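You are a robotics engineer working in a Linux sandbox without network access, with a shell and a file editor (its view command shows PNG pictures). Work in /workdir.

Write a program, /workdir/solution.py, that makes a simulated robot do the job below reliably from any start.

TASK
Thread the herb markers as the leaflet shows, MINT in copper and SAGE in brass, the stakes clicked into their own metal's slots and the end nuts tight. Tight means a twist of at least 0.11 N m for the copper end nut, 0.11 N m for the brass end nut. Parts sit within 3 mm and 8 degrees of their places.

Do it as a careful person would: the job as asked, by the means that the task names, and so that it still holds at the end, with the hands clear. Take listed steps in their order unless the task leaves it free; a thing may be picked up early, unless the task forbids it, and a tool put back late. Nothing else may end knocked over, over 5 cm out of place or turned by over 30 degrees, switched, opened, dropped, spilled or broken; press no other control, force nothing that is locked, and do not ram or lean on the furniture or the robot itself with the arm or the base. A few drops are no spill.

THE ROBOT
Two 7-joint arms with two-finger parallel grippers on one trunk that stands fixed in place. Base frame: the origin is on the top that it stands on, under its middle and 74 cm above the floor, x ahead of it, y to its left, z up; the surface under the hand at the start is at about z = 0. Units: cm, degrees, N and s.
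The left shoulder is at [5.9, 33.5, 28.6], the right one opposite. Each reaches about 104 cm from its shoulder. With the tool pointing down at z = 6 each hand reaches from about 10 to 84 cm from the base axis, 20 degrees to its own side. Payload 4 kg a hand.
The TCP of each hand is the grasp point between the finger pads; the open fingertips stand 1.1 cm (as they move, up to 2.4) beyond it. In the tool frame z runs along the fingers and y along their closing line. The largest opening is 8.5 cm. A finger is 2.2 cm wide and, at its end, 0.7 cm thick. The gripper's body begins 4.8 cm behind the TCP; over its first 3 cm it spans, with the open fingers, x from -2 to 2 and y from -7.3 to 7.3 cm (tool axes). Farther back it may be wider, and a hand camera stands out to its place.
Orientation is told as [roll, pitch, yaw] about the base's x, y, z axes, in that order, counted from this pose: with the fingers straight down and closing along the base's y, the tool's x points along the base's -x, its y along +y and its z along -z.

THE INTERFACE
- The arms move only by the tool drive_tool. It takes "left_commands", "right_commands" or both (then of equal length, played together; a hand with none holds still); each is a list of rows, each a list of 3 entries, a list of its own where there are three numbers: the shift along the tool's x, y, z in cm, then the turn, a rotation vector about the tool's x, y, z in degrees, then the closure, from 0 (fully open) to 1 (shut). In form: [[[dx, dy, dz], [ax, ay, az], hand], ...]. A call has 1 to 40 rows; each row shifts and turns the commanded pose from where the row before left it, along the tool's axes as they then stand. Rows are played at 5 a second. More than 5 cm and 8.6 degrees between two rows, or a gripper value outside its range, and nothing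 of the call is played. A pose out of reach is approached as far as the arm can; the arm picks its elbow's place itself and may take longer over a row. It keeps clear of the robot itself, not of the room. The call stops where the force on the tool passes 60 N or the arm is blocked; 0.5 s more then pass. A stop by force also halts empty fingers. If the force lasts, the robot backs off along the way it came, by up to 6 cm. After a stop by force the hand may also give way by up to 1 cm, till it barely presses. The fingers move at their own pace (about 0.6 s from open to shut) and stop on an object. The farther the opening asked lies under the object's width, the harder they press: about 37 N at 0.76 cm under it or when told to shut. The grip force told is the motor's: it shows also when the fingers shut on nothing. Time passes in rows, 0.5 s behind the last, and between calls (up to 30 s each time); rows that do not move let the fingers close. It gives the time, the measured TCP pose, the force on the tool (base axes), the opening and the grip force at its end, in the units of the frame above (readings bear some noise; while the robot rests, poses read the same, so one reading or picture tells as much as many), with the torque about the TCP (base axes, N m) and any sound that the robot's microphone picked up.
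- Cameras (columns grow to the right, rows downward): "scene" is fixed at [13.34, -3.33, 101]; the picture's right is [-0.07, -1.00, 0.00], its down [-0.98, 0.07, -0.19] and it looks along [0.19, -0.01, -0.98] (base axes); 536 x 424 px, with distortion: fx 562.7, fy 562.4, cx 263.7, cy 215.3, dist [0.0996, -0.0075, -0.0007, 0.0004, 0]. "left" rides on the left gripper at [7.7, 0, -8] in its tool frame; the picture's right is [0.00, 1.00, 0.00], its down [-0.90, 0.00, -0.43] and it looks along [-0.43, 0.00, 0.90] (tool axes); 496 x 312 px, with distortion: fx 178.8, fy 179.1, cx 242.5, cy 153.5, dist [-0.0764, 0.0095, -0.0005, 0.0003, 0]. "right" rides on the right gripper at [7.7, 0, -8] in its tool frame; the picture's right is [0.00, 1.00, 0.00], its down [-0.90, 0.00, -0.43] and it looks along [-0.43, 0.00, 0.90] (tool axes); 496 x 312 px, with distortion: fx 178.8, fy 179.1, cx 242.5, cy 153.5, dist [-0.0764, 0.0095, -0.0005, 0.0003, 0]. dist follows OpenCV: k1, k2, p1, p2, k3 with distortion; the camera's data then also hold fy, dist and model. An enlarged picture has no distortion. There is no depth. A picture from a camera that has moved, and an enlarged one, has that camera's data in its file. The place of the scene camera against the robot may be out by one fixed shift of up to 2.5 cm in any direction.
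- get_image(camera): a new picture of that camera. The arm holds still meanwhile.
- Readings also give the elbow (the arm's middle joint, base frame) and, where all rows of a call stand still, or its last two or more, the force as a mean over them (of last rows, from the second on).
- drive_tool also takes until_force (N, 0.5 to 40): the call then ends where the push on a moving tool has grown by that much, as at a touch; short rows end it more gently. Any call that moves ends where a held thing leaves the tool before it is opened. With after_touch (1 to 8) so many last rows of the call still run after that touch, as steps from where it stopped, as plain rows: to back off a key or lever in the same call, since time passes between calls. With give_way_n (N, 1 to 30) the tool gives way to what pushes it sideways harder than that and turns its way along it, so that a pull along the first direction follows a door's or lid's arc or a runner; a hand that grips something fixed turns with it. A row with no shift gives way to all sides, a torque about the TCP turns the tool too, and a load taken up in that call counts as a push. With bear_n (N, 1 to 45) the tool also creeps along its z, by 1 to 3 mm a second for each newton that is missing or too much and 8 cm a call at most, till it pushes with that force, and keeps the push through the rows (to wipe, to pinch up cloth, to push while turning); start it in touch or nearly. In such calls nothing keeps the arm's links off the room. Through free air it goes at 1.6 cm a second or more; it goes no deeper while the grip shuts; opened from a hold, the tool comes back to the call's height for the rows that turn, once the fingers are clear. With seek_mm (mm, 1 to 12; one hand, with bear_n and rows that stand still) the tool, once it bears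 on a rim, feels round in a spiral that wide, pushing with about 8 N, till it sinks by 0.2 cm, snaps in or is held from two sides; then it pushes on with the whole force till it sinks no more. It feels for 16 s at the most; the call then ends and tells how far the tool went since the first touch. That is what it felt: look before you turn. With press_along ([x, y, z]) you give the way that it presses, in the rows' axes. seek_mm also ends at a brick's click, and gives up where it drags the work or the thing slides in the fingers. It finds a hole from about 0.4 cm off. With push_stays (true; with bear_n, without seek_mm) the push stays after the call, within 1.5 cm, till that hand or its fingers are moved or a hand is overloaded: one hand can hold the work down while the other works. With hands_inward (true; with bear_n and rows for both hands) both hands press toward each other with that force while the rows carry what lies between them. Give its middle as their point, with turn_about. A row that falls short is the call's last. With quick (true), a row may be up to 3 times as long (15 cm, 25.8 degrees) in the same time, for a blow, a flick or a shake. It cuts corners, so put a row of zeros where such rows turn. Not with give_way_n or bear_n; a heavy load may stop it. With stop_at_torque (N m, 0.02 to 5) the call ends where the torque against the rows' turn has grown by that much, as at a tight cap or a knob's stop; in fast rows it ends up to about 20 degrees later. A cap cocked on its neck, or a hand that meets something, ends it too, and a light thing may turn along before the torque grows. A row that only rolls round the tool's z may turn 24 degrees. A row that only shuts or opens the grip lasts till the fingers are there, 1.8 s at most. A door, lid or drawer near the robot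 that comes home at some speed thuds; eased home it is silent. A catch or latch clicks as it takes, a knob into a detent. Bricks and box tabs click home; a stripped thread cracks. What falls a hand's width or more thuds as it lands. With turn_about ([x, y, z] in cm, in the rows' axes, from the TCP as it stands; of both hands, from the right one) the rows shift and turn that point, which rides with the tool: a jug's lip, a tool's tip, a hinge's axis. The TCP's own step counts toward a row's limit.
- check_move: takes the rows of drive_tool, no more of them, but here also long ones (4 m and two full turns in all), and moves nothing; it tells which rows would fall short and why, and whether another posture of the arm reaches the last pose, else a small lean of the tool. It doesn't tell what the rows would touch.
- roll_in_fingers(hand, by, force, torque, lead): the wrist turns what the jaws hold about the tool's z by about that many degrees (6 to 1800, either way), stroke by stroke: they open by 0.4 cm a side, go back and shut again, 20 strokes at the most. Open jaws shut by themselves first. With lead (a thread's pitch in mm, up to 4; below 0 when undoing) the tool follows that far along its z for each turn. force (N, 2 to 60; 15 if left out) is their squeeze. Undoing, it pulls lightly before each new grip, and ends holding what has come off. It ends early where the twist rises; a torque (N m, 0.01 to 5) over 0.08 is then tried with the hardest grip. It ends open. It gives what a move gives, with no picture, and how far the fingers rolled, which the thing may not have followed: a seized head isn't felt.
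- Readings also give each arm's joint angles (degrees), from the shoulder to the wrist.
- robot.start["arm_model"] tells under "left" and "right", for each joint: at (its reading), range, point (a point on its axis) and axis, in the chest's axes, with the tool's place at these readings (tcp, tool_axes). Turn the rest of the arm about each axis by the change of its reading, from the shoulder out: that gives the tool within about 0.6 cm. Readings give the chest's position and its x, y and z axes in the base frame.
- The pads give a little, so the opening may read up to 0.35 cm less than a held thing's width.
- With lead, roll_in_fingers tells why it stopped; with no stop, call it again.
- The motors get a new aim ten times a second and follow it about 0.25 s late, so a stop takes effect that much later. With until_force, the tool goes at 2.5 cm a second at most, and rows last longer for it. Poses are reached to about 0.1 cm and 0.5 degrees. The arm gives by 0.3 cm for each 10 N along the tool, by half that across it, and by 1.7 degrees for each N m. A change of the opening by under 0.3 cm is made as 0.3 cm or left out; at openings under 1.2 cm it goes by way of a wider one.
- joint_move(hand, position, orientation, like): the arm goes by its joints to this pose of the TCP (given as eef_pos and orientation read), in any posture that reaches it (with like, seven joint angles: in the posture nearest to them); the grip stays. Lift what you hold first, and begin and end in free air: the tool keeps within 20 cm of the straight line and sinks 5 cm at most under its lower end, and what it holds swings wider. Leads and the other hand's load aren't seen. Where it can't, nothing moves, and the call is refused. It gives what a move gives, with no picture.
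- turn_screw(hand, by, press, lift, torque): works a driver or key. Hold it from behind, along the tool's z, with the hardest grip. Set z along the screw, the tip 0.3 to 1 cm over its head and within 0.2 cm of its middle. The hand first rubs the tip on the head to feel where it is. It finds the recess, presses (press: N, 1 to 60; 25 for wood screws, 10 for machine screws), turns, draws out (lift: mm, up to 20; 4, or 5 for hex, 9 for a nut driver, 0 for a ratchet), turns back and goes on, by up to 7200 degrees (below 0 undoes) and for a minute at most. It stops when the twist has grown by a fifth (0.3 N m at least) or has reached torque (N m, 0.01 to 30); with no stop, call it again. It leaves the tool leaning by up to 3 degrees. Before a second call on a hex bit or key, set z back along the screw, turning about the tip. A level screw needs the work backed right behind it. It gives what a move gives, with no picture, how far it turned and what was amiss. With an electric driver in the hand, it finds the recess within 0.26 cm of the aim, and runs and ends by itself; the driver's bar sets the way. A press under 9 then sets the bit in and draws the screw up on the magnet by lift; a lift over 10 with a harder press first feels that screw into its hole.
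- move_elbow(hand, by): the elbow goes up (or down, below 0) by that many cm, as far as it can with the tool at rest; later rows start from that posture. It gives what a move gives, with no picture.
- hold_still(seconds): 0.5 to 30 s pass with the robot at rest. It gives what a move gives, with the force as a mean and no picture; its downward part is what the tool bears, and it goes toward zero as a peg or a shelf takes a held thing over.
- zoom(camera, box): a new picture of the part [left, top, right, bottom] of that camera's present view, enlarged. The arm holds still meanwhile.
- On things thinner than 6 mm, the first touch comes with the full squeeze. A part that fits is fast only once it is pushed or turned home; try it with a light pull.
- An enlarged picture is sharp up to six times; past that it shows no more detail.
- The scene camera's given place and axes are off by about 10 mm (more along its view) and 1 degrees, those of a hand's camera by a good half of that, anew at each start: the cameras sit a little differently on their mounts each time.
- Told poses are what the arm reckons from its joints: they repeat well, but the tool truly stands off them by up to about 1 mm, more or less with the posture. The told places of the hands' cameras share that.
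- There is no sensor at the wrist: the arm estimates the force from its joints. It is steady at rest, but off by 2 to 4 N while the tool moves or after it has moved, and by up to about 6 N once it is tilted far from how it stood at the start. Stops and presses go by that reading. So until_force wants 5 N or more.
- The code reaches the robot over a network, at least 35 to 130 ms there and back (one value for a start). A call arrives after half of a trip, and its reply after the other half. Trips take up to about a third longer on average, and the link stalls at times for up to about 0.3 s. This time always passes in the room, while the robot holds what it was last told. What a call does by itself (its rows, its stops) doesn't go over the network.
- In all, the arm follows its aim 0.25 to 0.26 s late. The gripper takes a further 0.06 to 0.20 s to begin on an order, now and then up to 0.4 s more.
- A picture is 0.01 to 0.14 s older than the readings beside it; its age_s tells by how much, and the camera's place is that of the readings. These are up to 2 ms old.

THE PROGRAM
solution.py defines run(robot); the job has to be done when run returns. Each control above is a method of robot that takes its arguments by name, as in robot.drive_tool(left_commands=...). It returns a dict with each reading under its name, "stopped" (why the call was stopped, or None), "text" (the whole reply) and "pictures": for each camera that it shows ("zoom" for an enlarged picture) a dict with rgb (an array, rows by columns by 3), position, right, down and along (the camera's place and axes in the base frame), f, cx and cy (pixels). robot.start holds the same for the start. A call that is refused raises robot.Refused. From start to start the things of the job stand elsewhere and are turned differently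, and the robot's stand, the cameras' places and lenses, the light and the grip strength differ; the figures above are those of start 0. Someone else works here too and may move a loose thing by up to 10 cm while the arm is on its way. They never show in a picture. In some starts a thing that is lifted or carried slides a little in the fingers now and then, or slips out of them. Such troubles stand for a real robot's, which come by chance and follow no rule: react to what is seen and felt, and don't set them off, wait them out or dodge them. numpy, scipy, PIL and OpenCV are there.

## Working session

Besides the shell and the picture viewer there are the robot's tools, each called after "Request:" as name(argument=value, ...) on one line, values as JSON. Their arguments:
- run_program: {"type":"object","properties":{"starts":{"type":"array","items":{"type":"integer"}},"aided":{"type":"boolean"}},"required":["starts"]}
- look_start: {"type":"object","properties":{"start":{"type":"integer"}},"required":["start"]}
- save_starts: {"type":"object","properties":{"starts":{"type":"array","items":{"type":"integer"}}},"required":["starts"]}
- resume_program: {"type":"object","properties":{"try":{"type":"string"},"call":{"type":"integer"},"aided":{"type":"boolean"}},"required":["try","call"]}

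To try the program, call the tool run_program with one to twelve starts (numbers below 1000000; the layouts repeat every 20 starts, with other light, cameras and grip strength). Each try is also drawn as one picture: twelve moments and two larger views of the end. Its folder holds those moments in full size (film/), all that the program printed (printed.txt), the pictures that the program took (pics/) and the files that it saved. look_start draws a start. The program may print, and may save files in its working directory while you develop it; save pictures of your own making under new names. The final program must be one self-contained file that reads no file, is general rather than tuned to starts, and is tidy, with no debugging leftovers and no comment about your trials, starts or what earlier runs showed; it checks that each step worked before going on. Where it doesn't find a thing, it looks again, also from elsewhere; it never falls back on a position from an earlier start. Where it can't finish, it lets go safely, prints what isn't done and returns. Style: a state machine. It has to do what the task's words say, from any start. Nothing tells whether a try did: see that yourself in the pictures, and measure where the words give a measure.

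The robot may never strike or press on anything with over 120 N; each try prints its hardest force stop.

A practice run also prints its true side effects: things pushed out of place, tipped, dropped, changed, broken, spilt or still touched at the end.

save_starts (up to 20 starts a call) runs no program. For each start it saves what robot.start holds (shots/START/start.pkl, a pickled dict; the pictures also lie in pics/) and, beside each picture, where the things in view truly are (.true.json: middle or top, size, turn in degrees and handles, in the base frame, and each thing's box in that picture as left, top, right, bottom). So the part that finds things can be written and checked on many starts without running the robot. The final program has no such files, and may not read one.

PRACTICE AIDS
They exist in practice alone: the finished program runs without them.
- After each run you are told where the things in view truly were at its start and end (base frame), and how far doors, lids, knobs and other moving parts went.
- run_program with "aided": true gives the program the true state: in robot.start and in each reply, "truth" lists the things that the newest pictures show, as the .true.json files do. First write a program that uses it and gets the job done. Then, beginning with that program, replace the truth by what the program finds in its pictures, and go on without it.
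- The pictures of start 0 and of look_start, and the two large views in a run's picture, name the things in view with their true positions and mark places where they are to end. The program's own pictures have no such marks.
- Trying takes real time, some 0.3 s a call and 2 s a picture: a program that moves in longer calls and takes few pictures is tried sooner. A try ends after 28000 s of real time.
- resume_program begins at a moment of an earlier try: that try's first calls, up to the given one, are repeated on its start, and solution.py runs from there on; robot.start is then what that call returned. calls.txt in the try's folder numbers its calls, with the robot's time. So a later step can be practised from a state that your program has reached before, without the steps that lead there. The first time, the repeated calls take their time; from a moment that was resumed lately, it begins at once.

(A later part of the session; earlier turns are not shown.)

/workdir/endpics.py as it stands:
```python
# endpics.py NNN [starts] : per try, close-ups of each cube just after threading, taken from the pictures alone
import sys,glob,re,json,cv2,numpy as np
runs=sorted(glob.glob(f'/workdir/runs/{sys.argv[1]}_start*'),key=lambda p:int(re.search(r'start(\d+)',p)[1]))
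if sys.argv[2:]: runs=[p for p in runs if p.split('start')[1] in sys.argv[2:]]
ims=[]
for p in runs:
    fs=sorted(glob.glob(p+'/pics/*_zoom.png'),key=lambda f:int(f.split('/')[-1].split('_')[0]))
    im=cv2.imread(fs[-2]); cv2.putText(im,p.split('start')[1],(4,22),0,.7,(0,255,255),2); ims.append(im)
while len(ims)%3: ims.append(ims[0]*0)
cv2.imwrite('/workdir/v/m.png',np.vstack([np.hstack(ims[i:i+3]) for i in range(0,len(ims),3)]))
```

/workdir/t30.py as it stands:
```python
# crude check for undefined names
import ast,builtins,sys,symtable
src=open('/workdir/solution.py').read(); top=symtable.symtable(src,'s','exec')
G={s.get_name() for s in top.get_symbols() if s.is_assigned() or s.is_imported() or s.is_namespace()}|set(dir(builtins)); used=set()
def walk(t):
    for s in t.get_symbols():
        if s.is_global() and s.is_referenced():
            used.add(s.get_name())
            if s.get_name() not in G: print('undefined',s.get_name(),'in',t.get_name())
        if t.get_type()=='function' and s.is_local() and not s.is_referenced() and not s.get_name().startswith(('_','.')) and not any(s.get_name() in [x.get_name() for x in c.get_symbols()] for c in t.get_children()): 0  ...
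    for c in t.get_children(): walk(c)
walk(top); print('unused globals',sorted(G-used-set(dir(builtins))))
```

```bash
cd /workdir && cp solution.py /tmp/sol_J.py && rm -rf /tmp/dev_J && cp -r dev /tmp/dev_J && wc solution.py && diff /tmp/sol_I.py solution.py; python3 -c "import ast;ast.parse(open('solution.py').read());print('ok')"; python3 t30.py | tail -5
```

```text
  2623  16302 133727 solution.py
267c267
<     """A camera's mount: the place in the tool frame that the robot tells, and how far it truly sits off that."""
---
>     """A camera: the place in the tool frame that the robot tells, how far it truly sits off that, its colour gains."""
270c270
<         self.mount, self.error = mount, np.eye(4)
---
>         self.mount, self.error, self.gains = mount, np.eye(4), np.ones(3, np.float32)
277c277
<         self.rgb = np.asarray(picture["rgb"], np.float32)
---
>         self.rgb = np.asarray(picture["rgb"], np.float32) * eye.gains
1039a1040,1052
> def balance_white(eye, views, leaflet):
>     """Takes the colour cast out of a camera's pictures, those to come included, going by the leaflet's paper."""
>     views = [view for view in views if view.eye is eye]
>     paper = carry(leaflet, grid([0], np.linspace(-20, 20, 60), np.linspace(0.5, 29, 45)))
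>     colours = np.vstack([view.colours(paper)[view.shows(paper)] for view in views])
>     if len(colours) > 100:
>         white = np.median(colours[colours.min(axis=1) >= np.median(colours.min(axis=1))], axis=0) + 1
>         gains = white.max() / white
>         eye.gains = eye.gains * gains
>         for view in views:
>             view.rgb, view.smooth = view.rgb * gains, view.smooth * gains
> 
> 
1536a1550,1551
>         for eye in self.rig.eyes.values():
>             balance_white(eye, overviews + wide_views, leaflet)
ok
unused globals ['Step', '_', 'pattern', 'run']
```

Request:
run_program(starts=[213,200,201,202,203,204,205,206,207,208,209])

```text
start 213: the program ran to its end; ended at 1983 s after 818 calls; force stops 0; side effects: none; picture: runs/054_start213/film.png
truly, at the start (base frame, cm): threading jig middle [27.2, 0.0, 3.7], turned -170.0 degrees; round glass bead middle [45.2, -29.4, 0.6], turned -97.0 degrees; teal letter bead middle [42.1, 12.8, 0.9], turned -32.0 degrees; pink letter bead middle [29.2, 33.4, 1.7], turned -17.0 degrees; yellow letter bead middle [33.8, 37.2, 0.9], turned 163.0 degrees; red letter bead middle [29.8, 17.1, 1.7], turned 126.0 degrees; round glass bead middle [31.1, -36.5, 0.6], turned 76.0 degrees; blue letter bead middle [24.3, 12.5, 1.7], turned 157.0 degrees; green letter bead middle [42.1, 25.6, 0.9], turned -99.0 degrees; orange letter bead middle [30.4, 27.0, 1.7], turned -115.0 degrees; purple letter bead middle [25.2, 16.4, 1.7], turned 65.0 degrees; copper marker stake middle [31.7, -18.0, 2.8], turned -90.0 degrees; copper end nut middle [37.5, -30.0, 1.7], turned -46.0 degrees; brass marker stake middle [31.7, -23.5, 2.8], turned -90.0 degrees; brass end nut middle [30.0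, -29.0, 1.7], turned -155.0 degrees; leaflet middle [56.9, 1.3, 13.3], turned -90.0 degrees
truly, at the end (base frame, cm): threading jig middle [27.2, -0.1, 3.7], turned -170.0 degrees; round glass bead middle [22.8, -0.9, 9.2], turned -83.0 degrees; teal letter bead middle [31.6, 0.7, 10.7], turned -80.0 degrees; pink letter bead middle [31.6, 0.6, 12.5], turned 10.0 degrees; yellow letter bead middle [31.7, 0.6, 14.3], turned -79.0 degrees; red letter bead middle [31.7, 0.6, 16.1], turned 100.0 degrees; round glass bead middle [31.6, 0.6, 9.2], turned 154.0 degrees; blue letter bead middle [22.7, -0.9, 10.7], turned -171.0 degrees; green letter bead middle [22.8, -0.9, 12.5], turned -80.0 degrees; orange letter bead middle [22.8, -0.9, 14.3], turned -170.0 degrees; purple letter bead middle [22.8, -0.9, 16.1], turned 101.0 degrees; copper marker stake middle [31.6, 0.7, 9.5], turned 10.0 degrees; copper end nut middle [31.6, 0.7, 17.9], turned -126.0 degrees; brass marker stake middle [22.8, -0.8, 9.5], turned 10.0 degrees; brass end nut middle [22.8, -0.8, 17.9], turned -75.0 degrees; teal t-shirt middle [38.0, -48.7, 3.2], its own corners (two of the hem, then the upper outer ends) [[38.5, -56.6, 0.1], [37.6, -49.4, 0.1], [47.8, -43.7, 0.1], [30.3, -54.2, 0.1]], the middle of its top edge [40.2, -40.3, 0.5], 20% lying open
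SET_DOWN: it has slipped out of the fingers
THREAD: it has slipped out of the fingers
THREAD: it has slipped out of the fingers
PICK_PART: it has slipped out of the fingers
THREAD: it has slipped out of the fingers
PICK_PART: it has slipped out of the fingers

start 200: the program ran to its end; ended at 1444 s after 623 calls; force stops 0; side effects: none; picture: runs/054_start200/film.png
truly, at the start (base frame, cm): threading jig middle [38.7, -6.2, 3.7], turned 1.0 degrees; round glass bead middle [48.5, -35.2, 1.4], turned 125.0 degrees; teal letter bead middle [38.1, 18.9, 1.7], turned 172.0 degrees; pink letter bead middle [31.5, 16.4, 1.7], turned 53.0 degrees; yellow letter bead middle [33.8, 6.4, 1.3], turned 43.0 degrees; red letter bead middle [28.1, 22.8, 1.7], turned 85.0 degrees; round glass bead middle [37.9, -18.6, 0.6], turned -98.0 degrees; blue letter bead middle [46.9, 6.8, 0.9], turned 118.0 degrees; green letter bead middle [32.1, 11.6, 1.7], turned -154.0 degrees; orange letter bead middle [36.8, 15.0, 1.7], turned -122.0 degrees; purple letter bead middle [34.5, 27.4, 1.7], turned 97.0 degrees; copper marker stake middle [38.0, -23.5, 2.8], turned -90.0 degrees; copper end nut middle [43.4, -18.7, 0.9], turned -30.0 degrees; brass marker stake middle [38.0, -29.0, 2.8], turned -90.0 degrees; brass end nut middle [25.5, -29.9, 0.9], turned 120.0 degrees; white letter bead middle [42.4, 15.9, 1.7], turned -87.0 degrees
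truly, at the end (base frame, cm): threading jig middle [38.7, -6.2, 3.7], turned 1.0 degrees; round glass bead middle [34.3, -6.3, 9.2], turned 158.0 degrees; teal letter bead middle [34.3, -6.3, 10.7], turned 179.0 degrees; pink letter bead middle [34.3, -6.3, 12.5], turned -1.0 degrees; yellow letter bead middle [34.3, -6.3, 14.3], turned 2.0 degrees; red letter bead middle [34.3, -6.3, 16.1], turned 92.0 degrees; round glass bead middle [43.2, -6.1, 9.2], turned -97.0 degrees; blue letter bead middle [43.2, -6.1, 10.7], turned 91.0 degrees; green letter bead middle [43.2, -6.1, 12.5], turned -90.0 degrees; orange letter bead middle [43.2, -6.1, 14.3], turned -90.0 degrees; purple letter bead middle [43.2, -6.0, 16.1], turned 93.0 degrees; copper marker stake middle [34.2, -6.3, 9.5], turned 1.0 degrees; copper end nut middle [34.2, -6.3, 17.9], turned -83.0 degrees; brass marker stake middle [43.2, -6.1, 9.5], turned 4.0 degrees; brass end nut middle [43.2, -6.1, 17.9], turned -101.0 degrees; teal t-shirt middle [43.0, -53.7, 3.2], its own corners (two of the hem, then the upper outer ends) [[43.5, -61.6, 0.1], [42.6, -54.4, 0.1], [52.8, -48.7, 0.1], [35.3, -59.2, 0.1]], the middle of its top edge [45.2, -45.3, 0.5], 20% lying open
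PICK_PART: the fingers did not close on it
THREAD: the I bead did not find the rod

start 201: the program ran to its end; ended at 1592 s after 692 calls; force stops 0; side effects: none; picture: runs/054_start201/film.png
truly, at the start (base frame, cm): threading jig middle [27.6, -6.2, 3.7], turned 82.0 degrees; round glass bead middle [21.2, -33.1, 1.4], turned 96.0 degrees; teal letter bead middle [22.9, 29.2, 1.7], turned 6.0 degrees; pink letter bead middle [29.2, 10.3, 1.7], turned -99.0 degrees; yellow letter bead middle [20.7, 13.2, 1.7], turned -41.0 degrees; red letter bead middle [15.1, 29.5, 0.9], turned 77.0 degrees; round glass bead middle [21.1, -18.6, 0.6], turned 133.0 degrees; blue letter bead middle [32.3, 24.9, 1.7], turned 3.0 degrees; green letter bead middle [27.4, 19.3, 1.7], turned 120.0 degrees; orange letter bead middle [18.1, 21.5, 1.7], turned -6.0 degrees; purple letter bead middle [37.3, 23.1, 1.2], turned 24.0 degrees; copper marker stake middle [28.0, -23.5, 2.8], turned -90.0 degrees; copper end nut middle [35.5, -33.6, 1.7], turned -143.0 degrees; brass marker stake middle [28.0, -29.0, 2.8], turned -90.0 degrees; brass end nut middle [25.6, -38.4, 1.7], turned -51.0 degrees; leaflet middle [52.4, 4.6, 13.3], turned -89.0 degrees
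truly, at the end (base frame, cm): threading jig middle [27.5, -6.3, 3.7], turned 82.0 degrees; round glass bead middle [28.1, -1.9, 9.2], turned 2.0 degrees; teal letter bead middle [26.9, -10.8, 10.7], turned -98.0 degrees; pink letter bead middle [26.9, -10.8, 12.5], turned -98.0 degrees; yellow letter bead middle [26.8, -10.8, 14.3], turned -8.0 degrees; red letter bead middle [26.9, -10.8, 16.1], turned -97.0 degrees; round glass bead middle [26.9, -10.8, 9.2], turned 72.0 degrees; blue letter bead middle [28.1, -1.9, 10.7], turned -9.0 degrees; green letter bead middle [28.1, -1.9, 12.5], turned 82.0 degrees; orange letter bead middle [28.2, -1.8, 14.3], turned -8.0 degrees; purple letter bead middle [28.1, -1.9, 16.1], turned -7.0 degrees; copper marker stake middle [26.9, -10.8, 9.5], turned 82.0 degrees; copper end nut middle [26.9, -10.8, 17.9], turned 50.0 degrees; brass marker stake middle [28.1, -1.9, 9.5], turned 82.0 degrees; brass end nut middle [28.1, -1.9, 17.9], turned 91.0 degrees; purple cloth middle [41.7, 43.4, 1.6], its own corners [[38.3, 54.6, 0.1], [32.9, 41.1, 1.3], [39.1, 27.6, 2.2], [52.8, 45.7, 0.1]], 37% lying open
PICK_PART: the fingers did not close on it

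start 202: the program ran to its end; ended at 1791 s after 765 calls; force stops 0; side effects: none; picture: runs/054_start202/film.png
truly, at the start (base frame, cm): threading jig middle [23.5, -5.4, 3.7], turned -136.0 degrees; round glass bead middle [18.8, -33.2, 1.4], turned 25.0 degrees; teal letter bead middle [33.6, 20.0, 0.9], turned 70.0 degrees; pink letter bead middle [20.2, 19.5, 1.7], turned -95.0 degrees; yellow letter bead middle [28.5, 25.7, 1.7], turned -163.0 degrees; red letter bead middle [25.2, 21.1, 1.7], turned -96.0 degrees; round glass bead middle [16.7, -39.8, 1.4], turned -180.0 degrees; blue letter bead middle [13.6, 10.0, 1.7], turned -137.0 degrees; green letter bead middle [24.1, 30.9, 1.2], turned -161.0 degrees; orange letter bead middle [22.0, 14.9, 1.7], turned -117.0 degrees; copper marker stake middle [23.0, -23.5, 2.8], turned -90.0 degrees; copper end nut middle [20.8, -38.3, 1.7], turned 6.0 degrees; brass marker stake middle [23.0, -29.0, 2.8], turned -90.0 degrees; leaflet middle [46.8, -0.1, 13.3], turned -90.0 degrees; window handle middle [62.9, -34.3, 58.7], turned to 0.0 degrees (shut 0.0, open 90.0); teal t-shirt middle [28.0, -53.7, 3.2], its own corners (two of the hem, then the upper outer ends) [[28.5, -61.6, 0.1], [27.6, -54.4, 0.1], [37.8, -48.7, 0.1], [20.3, -59.2, 0.1]], the middle of its top edge [30.2, -45.3, 0.5], 20% lying open
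truly, at the end (base frame, cm): threading jig middle [23.5, -5.4, 3.7], turned -137.0 degrees; round glass bead middle [20.3, -8.5, 9.2], turned 63.0 degrees; teal letter bead middle [26.8, -2.3, 10.7], turned -138.0 degrees; pink letter bead middle [26.8, -2.4, 12.5], turned -48.0 degrees; yellow letter bead middle [26.8, -2.3, 14.3], turned -137.0 degrees; red letter bead middle [26.8, -2.4, 16.1], turned -48.0 degrees; round glass bead middle [26.8, -2.4, 9.2], turned -81.0 degrees; blue letter bead middle [20.3, -8.5, 10.7], turned -138.0 degrees; green letter bead middle [20.2, -8.5, 12.5], turned 43.0 degrees; orange letter bead middle [20.3, -8.5, 14.3], turned -137.0 degrees; purple letter bead middle [20.3, -8.5, 16.1], turned 43.0 degrees; copper marker stake middle [26.8, -2.3, 9.5], turned 43.0 degrees; copper end nut middle [26.8, -2.3, 17.9], turned -156.0 degrees; brass marker stake middle [20.2, -8.5, 9.5], turned 46.0 degrees; brass end nut middle [20.2, -8.5, 17.9], turned -171.0 degrees; purple cloth middle [36.7, 43.4, 1.6], its own corners [[33.3, 54.6, 0.1], [27.9, 41.1, 1.3], [34.1, 27.6, 2.2], [47.8, 45.7, 0.1]], 37% lying open
truly, parts that move: window handle turns from 0 (shut) to 90 (open) degrees: 0 at the start, 0 to 0 on the way, 0 at the end

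start 203: the program ran to its end; ended at 1644 s after 749 calls; force stops 0; side effects: none; picture: runs/054_start203/film.png
truly, at the start (base frame, cm): threading jig middle [30.3, 0.3, 3.7], turned 54.0 degrees; round glass bead middle [42.3, -36.2, 0.6], turned 81.0 degrees; teal letter bead middle [39.4, 25.6, 1.7], turned -124.0 degrees; pink letter bead middle [20.9, 28.4, 0.9], turned -100.0 degrees; yellow letter bead middle [33.9, 30.0, 1.7], turned -174.0 degrees; red letter bead middle [25.4, 19.5, 1.7], turned -17.0 degrees; round glass bead middle [26.0, -36.4, 0.6], turned -95.0 degrees; blue letter bead middle [26.5, 15.2, 1.7], turned 168.0 degrees; green letter bead middle [35.1, 36.7, 0.9], turned 177.0 degrees; orange letter bead middle [25.3, 36.1, 0.9], turned 155.0 degrees; purple letter bead middle [32.5, 21.2, 1.7], turned -51.0 degrees; copper marker stake middle [33.0, -18.5, 2.8], turned -90.0 degrees; copper end nut middle [24.0, -29.9, 1.7], turned -153.0 degrees; brass marker stake middle [33.0, -24.0, 2.8], turned -90.0 degrees; brass end nut middle [24.3, -13.6, 0.9], turned -146.0 degrees; white letter bead middle [37.4, 20.9, 1.7], turned -87.0 degrees
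truly, at the end (base frame, cm): threading jig middle [30.3, 0.3, 3.7], turned 54.0 degrees; round glass bead middle [32.9, 3.9, 9.2], turned 128.0 degrees; teal letter bead middle [27.5, -3.4, 10.7], turned -127.0 degrees; pink letter bead middle [27.5, -3.4, 12.5], turned 54.0 degrees; yellow letter bead middle [27.5, -3.4, 14.3], turned 144.0 degrees; red letter bead middle [27.5, -3.3, 16.1], turned -36.0 degrees; round glass bead middle [27.5, -3.4, 9.2], turned 4.0 degrees; blue letter bead middle [32.9, 3.9, 10.7], turned -127.0 degrees; green letter bead middle [32.9, 3.9, 12.5], turned 144.0 degrees; orange letter bead middle [32.9, 3.9, 14.3], turned 144.0 degrees; purple letter bead middle [32.8, 3.9, 16.1], turned -35.0 degrees; copper marker stake middle [27.6, -3.4, 9.5], turned 54.0 degrees; copper end nut middle [27.6, -3.4, 17.9], turned 0.0 degrees; brass marker stake middle [32.9, 3.9, 9.5], turned 54.0 degrees; brass end nut middle [32.9, 3.9, 17.9], turned -136.0 degrees; teal t-shirt middle [38.0, -48.7, 3.2], its own corners (two of the hem, then the upper outer ends) [[38.5, -56.6, 0.1], [37.6, -49.4, 0.1], [47.8, -43.7, 0.1], [30.3, -54.2, 0.1]], the middle of its top edge [40.2, -40.3, 0.5], 20% lying open
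PICK_PART: the N bead is not where it was
PICK_PART: it has slipped out of the fingers

start 204: the program ran to its end; ended at 1539 s after 644 calls; force stops 0; side effects: none; picture: runs/054_start204/film.png
truly, at the start (base frame, cm): threading jig middle [29.8, -10.7, 3.7], turned 164.0 degrees; round glass bead middle [16.1, -23.7, 0.6], turned 12.0 degrees; teal letter bead middle [37.1, 6.7, 0.9], turned -100.0 degrees; pink letter bead middle [26.9, 10.7, 1.7], turned -98.0 degrees; yellow letter bead middle [37.4, 17.9, 0.9], turned 32.0 degrees; red letter bead middle [26.9, 16.4, 1.7], turned -109.0 degrees; round glass bead middle [23.8, -34.5, 1.4], turned -112.0 degrees; blue letter bead middle [21.2, 10.5, 1.7], turned -6.0 degrees; green letter bead middle [20.1, 27.3, 1.7], turned -26.0 degrees; orange letter bead middle [16.9, 11.1, 1.3], turned 49.0 degrees; purple letter bead middle [17.1, 19.2, 1.4], turned -139.0 degrees; copper marker stake middle [28.3, -25.1, 2.8], turned -90.0 degrees; copper end nut middle [34.3, -41.2, 1.7], turned -32.0 degrees; brass marker stake middle [28.3, -30.6, 2.8], turned -90.0 degrees; brass end nut middle [43.1, -34.7, 0.8], turned -145.0 degrees; leaflet middle [52.0, -6.1, 13.3], turned -91.0 degrees
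truly, at the end (base frame, cm): threading jig middle [29.8, -10.8, 3.7], turned 164.0 degrees; round glass bead middle [34.2, -12.0, 9.2], turned -21.0 degrees; teal letter bead middle [34.2, -12.0, 10.7], turned -110.0 degrees; pink letter bead middle [34.2, -12.1, 12.5], turned -108.0 degrees; yellow letter bead middle [34.2, -12.1, 14.3], turned -17.0 degrees; red letter bead middle [34.2, -12.1, 16.1], turned -105.0 degrees; round glass bead middle [25.6, -9.5, 9.2], turned -43.0 degrees; blue letter bead middle [25.6, -9.5, 10.7], turned -17.0 degrees; green letter bead middle [25.6, -9.5, 12.5], turned -106.0 degrees; orange letter bead middle [25.6, -9.5, 14.3], turned -16.0 degrees; purple letter bead middle [25.6, -9.6, 16.1], turned -106.0 degrees; copper marker stake middle [34.2, -12.0, 9.5], turned -15.0 degrees; copper end nut middle [34.2, -12.0, 17.9], turned -117.0 degrees; brass marker stake middle [25.5, -9.5, 9.5], turned -16.0 degrees; brass end nut middle [25.5, -9.5, 17.9], turned -73.0 degrees; purple cloth middle [41.7, 43.4, 1.6], its own corners [[38.3, 54.6, 0.1], [32.9, 41.1, 1.3], [39.1, 27.6, 2.2], [52.8, 45.7, 0.1]], 37% lying open

start 205: the program ran to its end; ended at 1048 s after 488 calls; force stops 0; side effects: none; picture: runs/054_start205/film.png
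truly, at the start (base frame, cm): threading jig middle [25.1, -1.9, 3.7], turned -52.0 degrees; round glass bead middle [18.4, -27.7, 1.4], turned -69.0 degrees; teal letter bead middle [28.6, 32.6, 1.7], turned 36.0 degrees; pink letter bead middle [23.7, 34.0, 1.7], turned 62.0 degrees; yellow letter bead middle [24.4, 14.7, 1.7], turned -157.0 degrees; red letter bead middle [38.1, 16.5, 0.9], turned -71.0 degrees; round glass bead middle [15.6, -15.9, 0.9], turned 90.0 degrees; blue letter bead middle [17.5, 11.2, 0.9], turned -144.0 degrees; green letter bead middle [16.4, 19.5, 0.9], turned -62.0 degrees; orange letter bead middle [20.9, 23.7, 1.7], turned 125.0 degrees; purple letter bead middle [19.4, 14.9, 1.7], turned -108.0 degrees; copper marker stake middle [28.0, -18.5, 2.8], turned -90.0 degrees; copper end nut middle [29.2, -36.6, 0.8], turned -177.0 degrees; brass marker stake middle [28.0, -24.0, 2.8], turned -90.0 degrees; brass end nut middle [22.0, -33.4, 1.7], turned 75.0 degrees; grey letter bead middle [32.4, 15.7, 1.7], turned -80.0 degrees
truly, at the end (base frame, cm): threading jig middle [25.1, -1.9, 3.7], turned -52.0 degrees; round glass bead middle [27.9, -5.4, 9.2], turned -85.0 degrees; teal letter bead middle [22.4, 1.8, 10.7], turned -51.0 degrees; pink letter bead middle [38.6, 36.9, 1.0], turned -75.0 degrees; yellow letter bead middle [24.4, 14.7, 1.7], turned -157.0 degrees; red letter bead middle [38.1, 16.5, 0.9], turned -71.0 degrees; round glass bead middle [22.3, 1.7, 9.2], turned -168.0 degrees; blue letter bead middle [27.9, -5.4, 10.7], turned -141.0 degrees; green letter bead middle [27.8, -5.5, 12.5], turned -51.0 degrees; orange letter bead middle [20.9, 23.7, 1.7], turned 125.0 degrees; purple letter bead middle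 [19.4, 14.9, 1.7], turned -108.0 degrees; copper marker stake middle [22.4, 1.7, 9.5], turned -54.0 degrees; copper end nut middle [29.2, -36.6, 0.8], turned -177.0 degrees; brass marker stake middle [27.9, -5.4, 9.5], turned 128.0 degrees; brass end nut middle [22.0, -33.4, 1.7], turned 75.0 degrees; teal t-shirt middle [33.0, -48.7, 3.2], its own corners (two of the hem, then the upper outer ends) [[33.5, -56.6, 0.1], [32.6, -49.4, 0.1], [42.8, -43.7, 0.1], [25.3, -54.2, 0.1]], the middle of its top edge [35.2, -40.3, 0.5], 20% lying open
SET_DOWN: it has slipped out of the fingers
Nothing is to be found for: N bead on the copper stake
Not done: N bead on the copper stake
Not done: A bead on the brass stake
Not done: I bead on the copper stake
Not done: S bead on the brass stake
Not done: M bead on the copper stake
Not done: copper end nut on the copper stake
Not done: brass end nut on the brass stake

start 206: the program ran to its end; ended at 1517 s after 644 calls; force stops 0; side effects: none; picture: runs/054_start206/film.png
truly, at the start (base frame, cm): threading jig middle [35.1, -7.4, 3.7], turned -97.0 degrees; round glass bead middle [34.7, -39.4, 1.4], turned -30.0 degrees; teal letter bead middle [31.4, 26.1, 1.7], turned -123.0 degrees; pink letter bead middle [21.7, 14.7, 0.9], turned 72.0 degrees; yellow letter bead middle [42.9, 10.8, 0.9], turned -80.0 degrees; red letter bead middle [31.4, 5.5, 0.9], turned -33.0 degrees; blue letter bead middle [25.3, 6.3, 0.9], turned -170.0 degrees; green letter bead middle [34.6, 31.0, 0.9], turned -56.0 degrees; orange letter bead middle [24.2, 28.6, 1.7], turned 155.0 degrees; purple letter bead middle [25.7, 13.9, 1.7], turned 1.0 degrees; copper marker stake middle [33.0, -23.5, 2.8], turned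 -90.0 degrees; copper end nut middle [30.0, -32.4, 1.7], turned -75.0 degrees; brass marker stake middle [33.0, -29.0, 2.8], turned -90.0 degrees; brass end nut middle [42.1, -39.9, 1.7], turned -104.0 degrees; leaflet middle [56.1, 0.9, 13.3], turned -91.0 degrees; grey letter bead middle [37.4, 10.7, 1.7], turned -80.0 degrees
truly, at the end (base frame, cm): threading jig middle [35.1, -7.4, 3.7], turned -97.0 degrees; round glass bead middle [34.6, -11.8, 9.2], turned 19.0 degrees; teal letter bead middle [35.7, -3.0, 10.7], turned 173.0 degrees; pink letter bead middle [35.7, -3.0, 12.5], turned 83.0 degrees; yellow letter bead middle [35.7, -3.0, 14.3], turned -7.0 degrees; red letter bead middle [35.7, -3.0, 16.1], turned -7.0 degrees; round glass bead middle [35.7, -2.9, 9.2], turned 131.0 degrees; blue letter bead middle [34.6, -11.9, 10.7], turned -97.0 degrees; green letter bead middle [34.6, -11.9, 12.5], turned 173.0 degrees; orange letter bead middle [34.6, -11.8, 14.3], turned 173.0 degrees; purple letter bead middle [34.5, -11.8, 16.1], turned -6.0 degrees; copper marker stake middle [35.6, -3.0, 9.5], turned 83.0 degrees; copper end nut middle [35.6, -3.0, 17.9], turned 153.0 degrees; brass marker stake middle [34.5, -11.9, 9.5], turned 83.0 degrees; brass end nut middle [34.5, -11.9, 17.9], turned -172.0 degrees; purple cloth middle [46.7, 43.4, 1.6], its own corners [[43.3, 54.6, 0.1], [37.9, 41.1, 1.3], [44.1, 27.6, 2.2], [57.8, 45.7, 0.1]], 37% lying open
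THREAD: it has slipped out of the fingers

start 207: the program ran to its end; ended at 1677 s after 699 calls; force stops 0; side effects: none; picture: runs/054_start207/film.png
truly, at the start (base frame, cm): threading jig middle [39.2, 0.6, 3.7], turned -156.0 degrees; round glass bead middle [43.8, -13.9, 0.6], turned 57.0 degrees; teal letter bead middle [45.7, 24.4, 1.7], turned -138.0 degrees; pink letter bead middle [26.6, 21.3, 0.9], turned 84.0 degrees; yellow letter bead middle [31.7, 15.8, 1.7], turned -78.0 degrees; red letter bead middle [27.6, 13.3, 1.4], turned -122.0 degrees; round glass bead middle [35.4, -15.0, 0.9], turned 177.0 degrees; blue letter bead middle [39.3, 9.8, 0.9], turned 13.0 degrees; green letter bead middle [38.7, 29.6, 1.7], turned -166.0 degrees; orange letter bead middle [34.5, 22.6, 1.7], turned 17.0 degrees; purple letter bead middle [34.6, 32.9, 1.7], turned 88.0 degrees; copper marker stake middle [38.6, -19.4, 2.8], turned -90.0 degrees; copper end nut middle [26.2, -18.3, 0.9], turned -3.0 degrees; brass marker stake middle [38.6, -24.9, 2.8], turned -90.0 degrees; brass end nut middle [42.5, -28.9, 1.7], turned 168.0 degrees; white letter bead middle [43.1, 20.2, 1.7], turned -88.0 degrees
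truly, at the end (base frame, cm): threading jig middle [39.3, 0.6, 3.7], turned -156.0 degrees; round glass bead middle [35.2, -1.2, 9.2], turned 81.0 degrees; teal letter bead middle [43.5, 2.4, 10.7], turned -156.0 degrees; pink letter bead middle [43.4, 2.4, 12.5], turned 24.0 degrees; yellow letter bead middle [43.5, 2.4, 14.3], turned -66.0 degrees; red letter bead middle [43.4, 2.4, 16.1], turned -67.0 degrees; round glass bead middle [43.4, 2.4, 9.2], turned 72.0 degrees; blue letter bead middle [35.2, -1.2, 10.7], turned 114.0 degrees; green letter bead middle [35.1, -1.2, 12.5], turned -156.0 degrees; orange letter bead middle [35.1, -1.2, 14.3], turned -65.0 degrees; purple letter bead middle [35.2, -1.1, 16.1], turned 24.0 degrees; copper marker stake middle [43.4, 2.4, 9.5], turned 24.0 degrees; copper end nut middle [43.4, 2.4, 17.9], turned 14.0 degrees; brass marker stake middle [35.1, -1.2, 9.5], turned 24.0 degrees; brass end nut middle [35.1, -1.2, 17.9], turned 98.0 degrees; teal t-shirt middle [43.0, -48.7, 3.2], its own corners (two of the hem, then the upper outer ends) [[43.5, -56.6, 0.1], [42.6, -49.4, 0.1], [52.8, -43.7, 0.1], [35.3, -54.2, 0.1]], the middle of its top edge [45.2, -40.3, 0.5], 20% lying open
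PICK_PART: the fingers did not close on it
THREAD: it has slipped out of the fingers
THREAD: it has slipped out of the fingers

start 208: the program ran to its end; ended at 1834 s after 818 calls; force stops 0; side effects: none; picture: runs/054_start208/film.png
truly, at the start (base frame, cm): threading jig middle [29.5, 7.5, 3.7], turned -14.0 degrees; teal letter bead middle [16.5, 40.2, 0.9], turned -98.0 degrees; pink letter bead middle [19.6, 19.0, 1.7], turned -9.0 degrees; yellow letter bead middle [24.2, 24.8, 1.7], turned -53.0 degrees; red letter bead middle [28.1, 20.3, 1.7], turned -84.0 degrees; round glass bead middle [37.2, -9.3, 0.9], turned -177.0 degrees; green letter bead middle [26.5, 36.1, 1.7], turned 69.0 degrees; orange letter bead middle [36.5, 16.5, 0.9], turned -164.0 degrees; purple letter bead middle [23.0, 37.3, 1.7], turned -162.0 degrees; copper marker stake middle [28.0, -13.5, 2.8], turned -90.0 degrees; copper end nut middle [26.6, -31.1, 0.9], turned -137.0 degrees; brass marker stake middle [28.0, -19.0, 2.8], turned -90.0 degrees; brass end nut middle [39.7, -15.3, 0.9], turned -104.0 degrees; leaflet middle [52.8, 11.4, 13.3], turned -89.0 degrees; green bead board middle [27.9, -20.0, 1.3], turned -90.0 degrees; white letter bead middle [32.4, 25.9, 1.7], turned -87.0 degrees
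truly, at the end (base frame, cm): threading jig middle [29.5, 7.5, 3.7], turned -14.0 degrees; round glass bead middle [33.8, 6.5, 9.2], turned -85.0 degrees; teal letter bead middle [25.2, 8.7, 10.7], turned 77.0 degrees; pink letter bead middle [25.1, 8.7, 12.5], turned -13.0 degrees; yellow letter bead middle [25.1, 8.7, 14.3], turned -11.0 degrees; red letter bead middle [25.2, 8.6, 16.1], turned -106.0 degrees; round glass bead middle [25.1, 8.6, 9.2], turned 137.0 degrees; blue letter bead middle [33.9, 6.5, 10.7], turned 165.0 degrees; green letter bead middle [33.8, 6.5, 12.5], turned 77.0 degrees; orange letter bead middle [33.9, 6.5, 14.3], turned 166.0 degrees; purple letter bead middle [33.8, 6.5, 16.1], turned 78.0 degrees; copper marker stake middle [25.1, 8.6, 9.5], turned -14.0 degrees; copper end nut middle [25.1, 8.6, 17.9], turned 42.0 degrees; brass marker stake middle [33.9, 6.4, 9.5], turned -14.0 degrees; brass end nut middle [33.9, 6.4, 17.9], turned -125.0 degrees; teal t-shirt middle [33.0, -43.7, 3.2], its own corners (two of the hem, then the upper outer ends) [[33.4, -51.6, 0.1], [32.6, -44.4, 0.1], [42.8, -38.8, 0.1], [25.3, -49.2, 0.1]], the middle of its top edge [35.2, -35.3, 0.5], 20% lying open
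THREAD: it has slipped out of the fingers
THREAD: it has slipped out of the fingers
PICK_PART: the fingers did not close on it
SET_DOWN: it has slipped out of the fingers

start 209: the program ran to its end; ended at 1514 s after 662 calls; force stops 0; side effects: none; picture: runs/054_start209/film.png
truly, at the start (base frame, cm): threading jig middle [28.9, -2.1, 3.7], turned -19.0 degrees; round glass bead middle [17.3, -19.3, 1.0], turned -178.0 degrees; teal letter bead middle [16.5, 28.6, 1.2], turned 126.0 degrees; pink letter bead middle [23.3, 28.4, 1.7], turned -91.0 degrees; yellow letter bead middle [18.3, 16.1, 1.7], turned 53.0 degrees; red letter bead middle [16.7, 20.0, 1.2], turned 0.0 degrees; round glass bead middle [39.3, -41.1, 0.6], turned 166.0 degrees; blue letter bead middle [27.8, 12.6, 1.7], turned 16.0 degrees; green letter bead middle [28.3, 16.3, 1.7], turned 27.0 degrees; orange letter bead middle [23.8, 22.7, 1.7], turned 26.0 degrees; purple letter bead middle [22.2, 17.1, 1.7], turned -36.0 degrees; copper marker stake middle [28.0, -23.5, 2.8], turned -90.0 degrees; copper end nut middle [28.4, -37.9, 1.7], turned 14.0 degrees; brass marker stake middle [28.0, -29.0, 2.8], turned -90.0 degrees; brass end nut middle [23.0, -33.1, 1.7], turned 116.0 degrees; leaflet middle [53.1, -7.7, 13.3], turned -90.0 degrees
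truly, at the end (base frame, cm): threading jig middle [28.9, -2.1, 3.7], turned -19.0 degrees; round glass bead middle [33.2, -3.6, 9.2], turned 131.0 degrees; teal letter bead middle [24.7, -0.6, 10.7], turned -108.0 degrees; pink letter bead middle [24.7, -0.7, 12.5], turned -108.0 degrees; yellow letter bead middle [24.7, -0.7, 14.3], turned 71.0 degrees; red letter bead middle [24.6, -0.7, 16.1], turned 72.0 degrees; round glass bead middle [24.7, -0.7, 9.2], turned -134.0 degrees; blue letter bead middle [33.1, -3.5, 10.7], turned 72.0 degrees; green letter bead middle [33.2, -3.5, 12.5], turned 72.0 degrees; orange letter bead middle [33.2, -3.5, 14.3], turned -18.0 degrees; purple letter bead middle [33.1, -3.5, 16.1], turned -17.0 degrees; copper marker stake middle [24.7, -0.7, 9.5], turned -19.0 degrees; copper end nut middle [24.7, -0.7, 17.9], turned 47.0 degrees; brass marker stake middle [33.2, -3.5, 9.5], turned -18.0 degrees; brass end nut middle [33.2, -3.5, 17.9], turned -143.0 degrees; purple cloth middle [41.7, 43.4, 1.6], its own corners [[38.3, 54.6, 0.1], [32.9, 41.1, 1.3], [39.1, 27.6, 2.2], [52.8, 45.7, 0.1]], 37% lying open
THREAD: it has slipped out of the fingers
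```

```bash
cd /workdir && python3 endpics.py 054; ls runs/054_start205; cat runs/054_start205/printed.txt; tail -70 runs/054_start205/calls.txt | cut -c1-220
```

```text
calls.txt
film
film.png
pics
printed.txt
solution.py
SET_DOWN: it has slipped out of the fingers
Nothing is to be found for: N bead on the copper stake
Not done: N bead on the copper stake
Not done: A bead on the brass stake
Not done: I bead on the copper stake
Not done: S bead on the brass stake
Not done: M bead on the copper stake
Not done: copper end nut on the copper stake
Not done: brass end nut on the brass stake
418 859.3 s joint_move
419 863.3 s joint_move
420 863.4 s zoom
421 865.1 s drive_tool
422 865.2 s zoom
423 871.4 s joint_move
424 871.5 s zoom
425 874.7 s joint_move
426 878.7 s joint_move
427 878.8 s zoom
428 880.5 s drive_tool
429 880.6 s zoom
430 888.0 s joint_move
431 896.5 s joint_move
432 896.6 s zoom
433 898.4 s drive_tool
434 898.5 s zoom
435 904.9 s joint_move
436 905.0 s zoom
437 906.8 s drive_tool
438 906.8 s zoom
439 910.6 s joint_move
440 915.3 s joint_move
441 915.4 s zoom
442 919.1 s joint_move
443 922.9 s joint_move
444 923.0 s zoom
445 924.9 s drive_tool
446 925.0 s zoom
447 928.1 s joint_move
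448 933.9 s joint_move
449 934.0 s zoom
450 935.9 s drive_tool
451 936.0 s zoom
452 946.8 s joint_move
453 946.9 s zoom
454 950.5 s joint_move
455 955.0 s joint_move
456 955.1 s zoom
457 956.8 s drive_tool
458 956.9 s zoom
459 961.4 s joint_move
460 965.7 s joint_move
461 965.7 s zoom
462 967.5 s drive_tool
463 967.6 s zoom
464 975.8 s joint_move
465 979.2 s joint_move
466 979.2 s zoom
467 981.9 s joint_move
468 990.3 s joint_move
469 990.4 s zoom
470 992.2 s drive_tool
471 992.2 s zoom
472 1000.2 s joint_move
473 1006.9 s joint_move
474 1007.0 s zoom
475 1008.7 s drive_tool
476 1008.8 s zoom
477 1013.6 s joint_move
478 1018.0 s joint_move
479 1031.5 s joint_move
480 1031.5 s zoom
481 1033.3 s drive_tool
482 1033.4 s zoom
483 1040.1 s joint_move
484 1040.1 s zoom
485 1041.9 s drive_tool
486 1042.0 s zoom
487 1048.2 s joint_move
```

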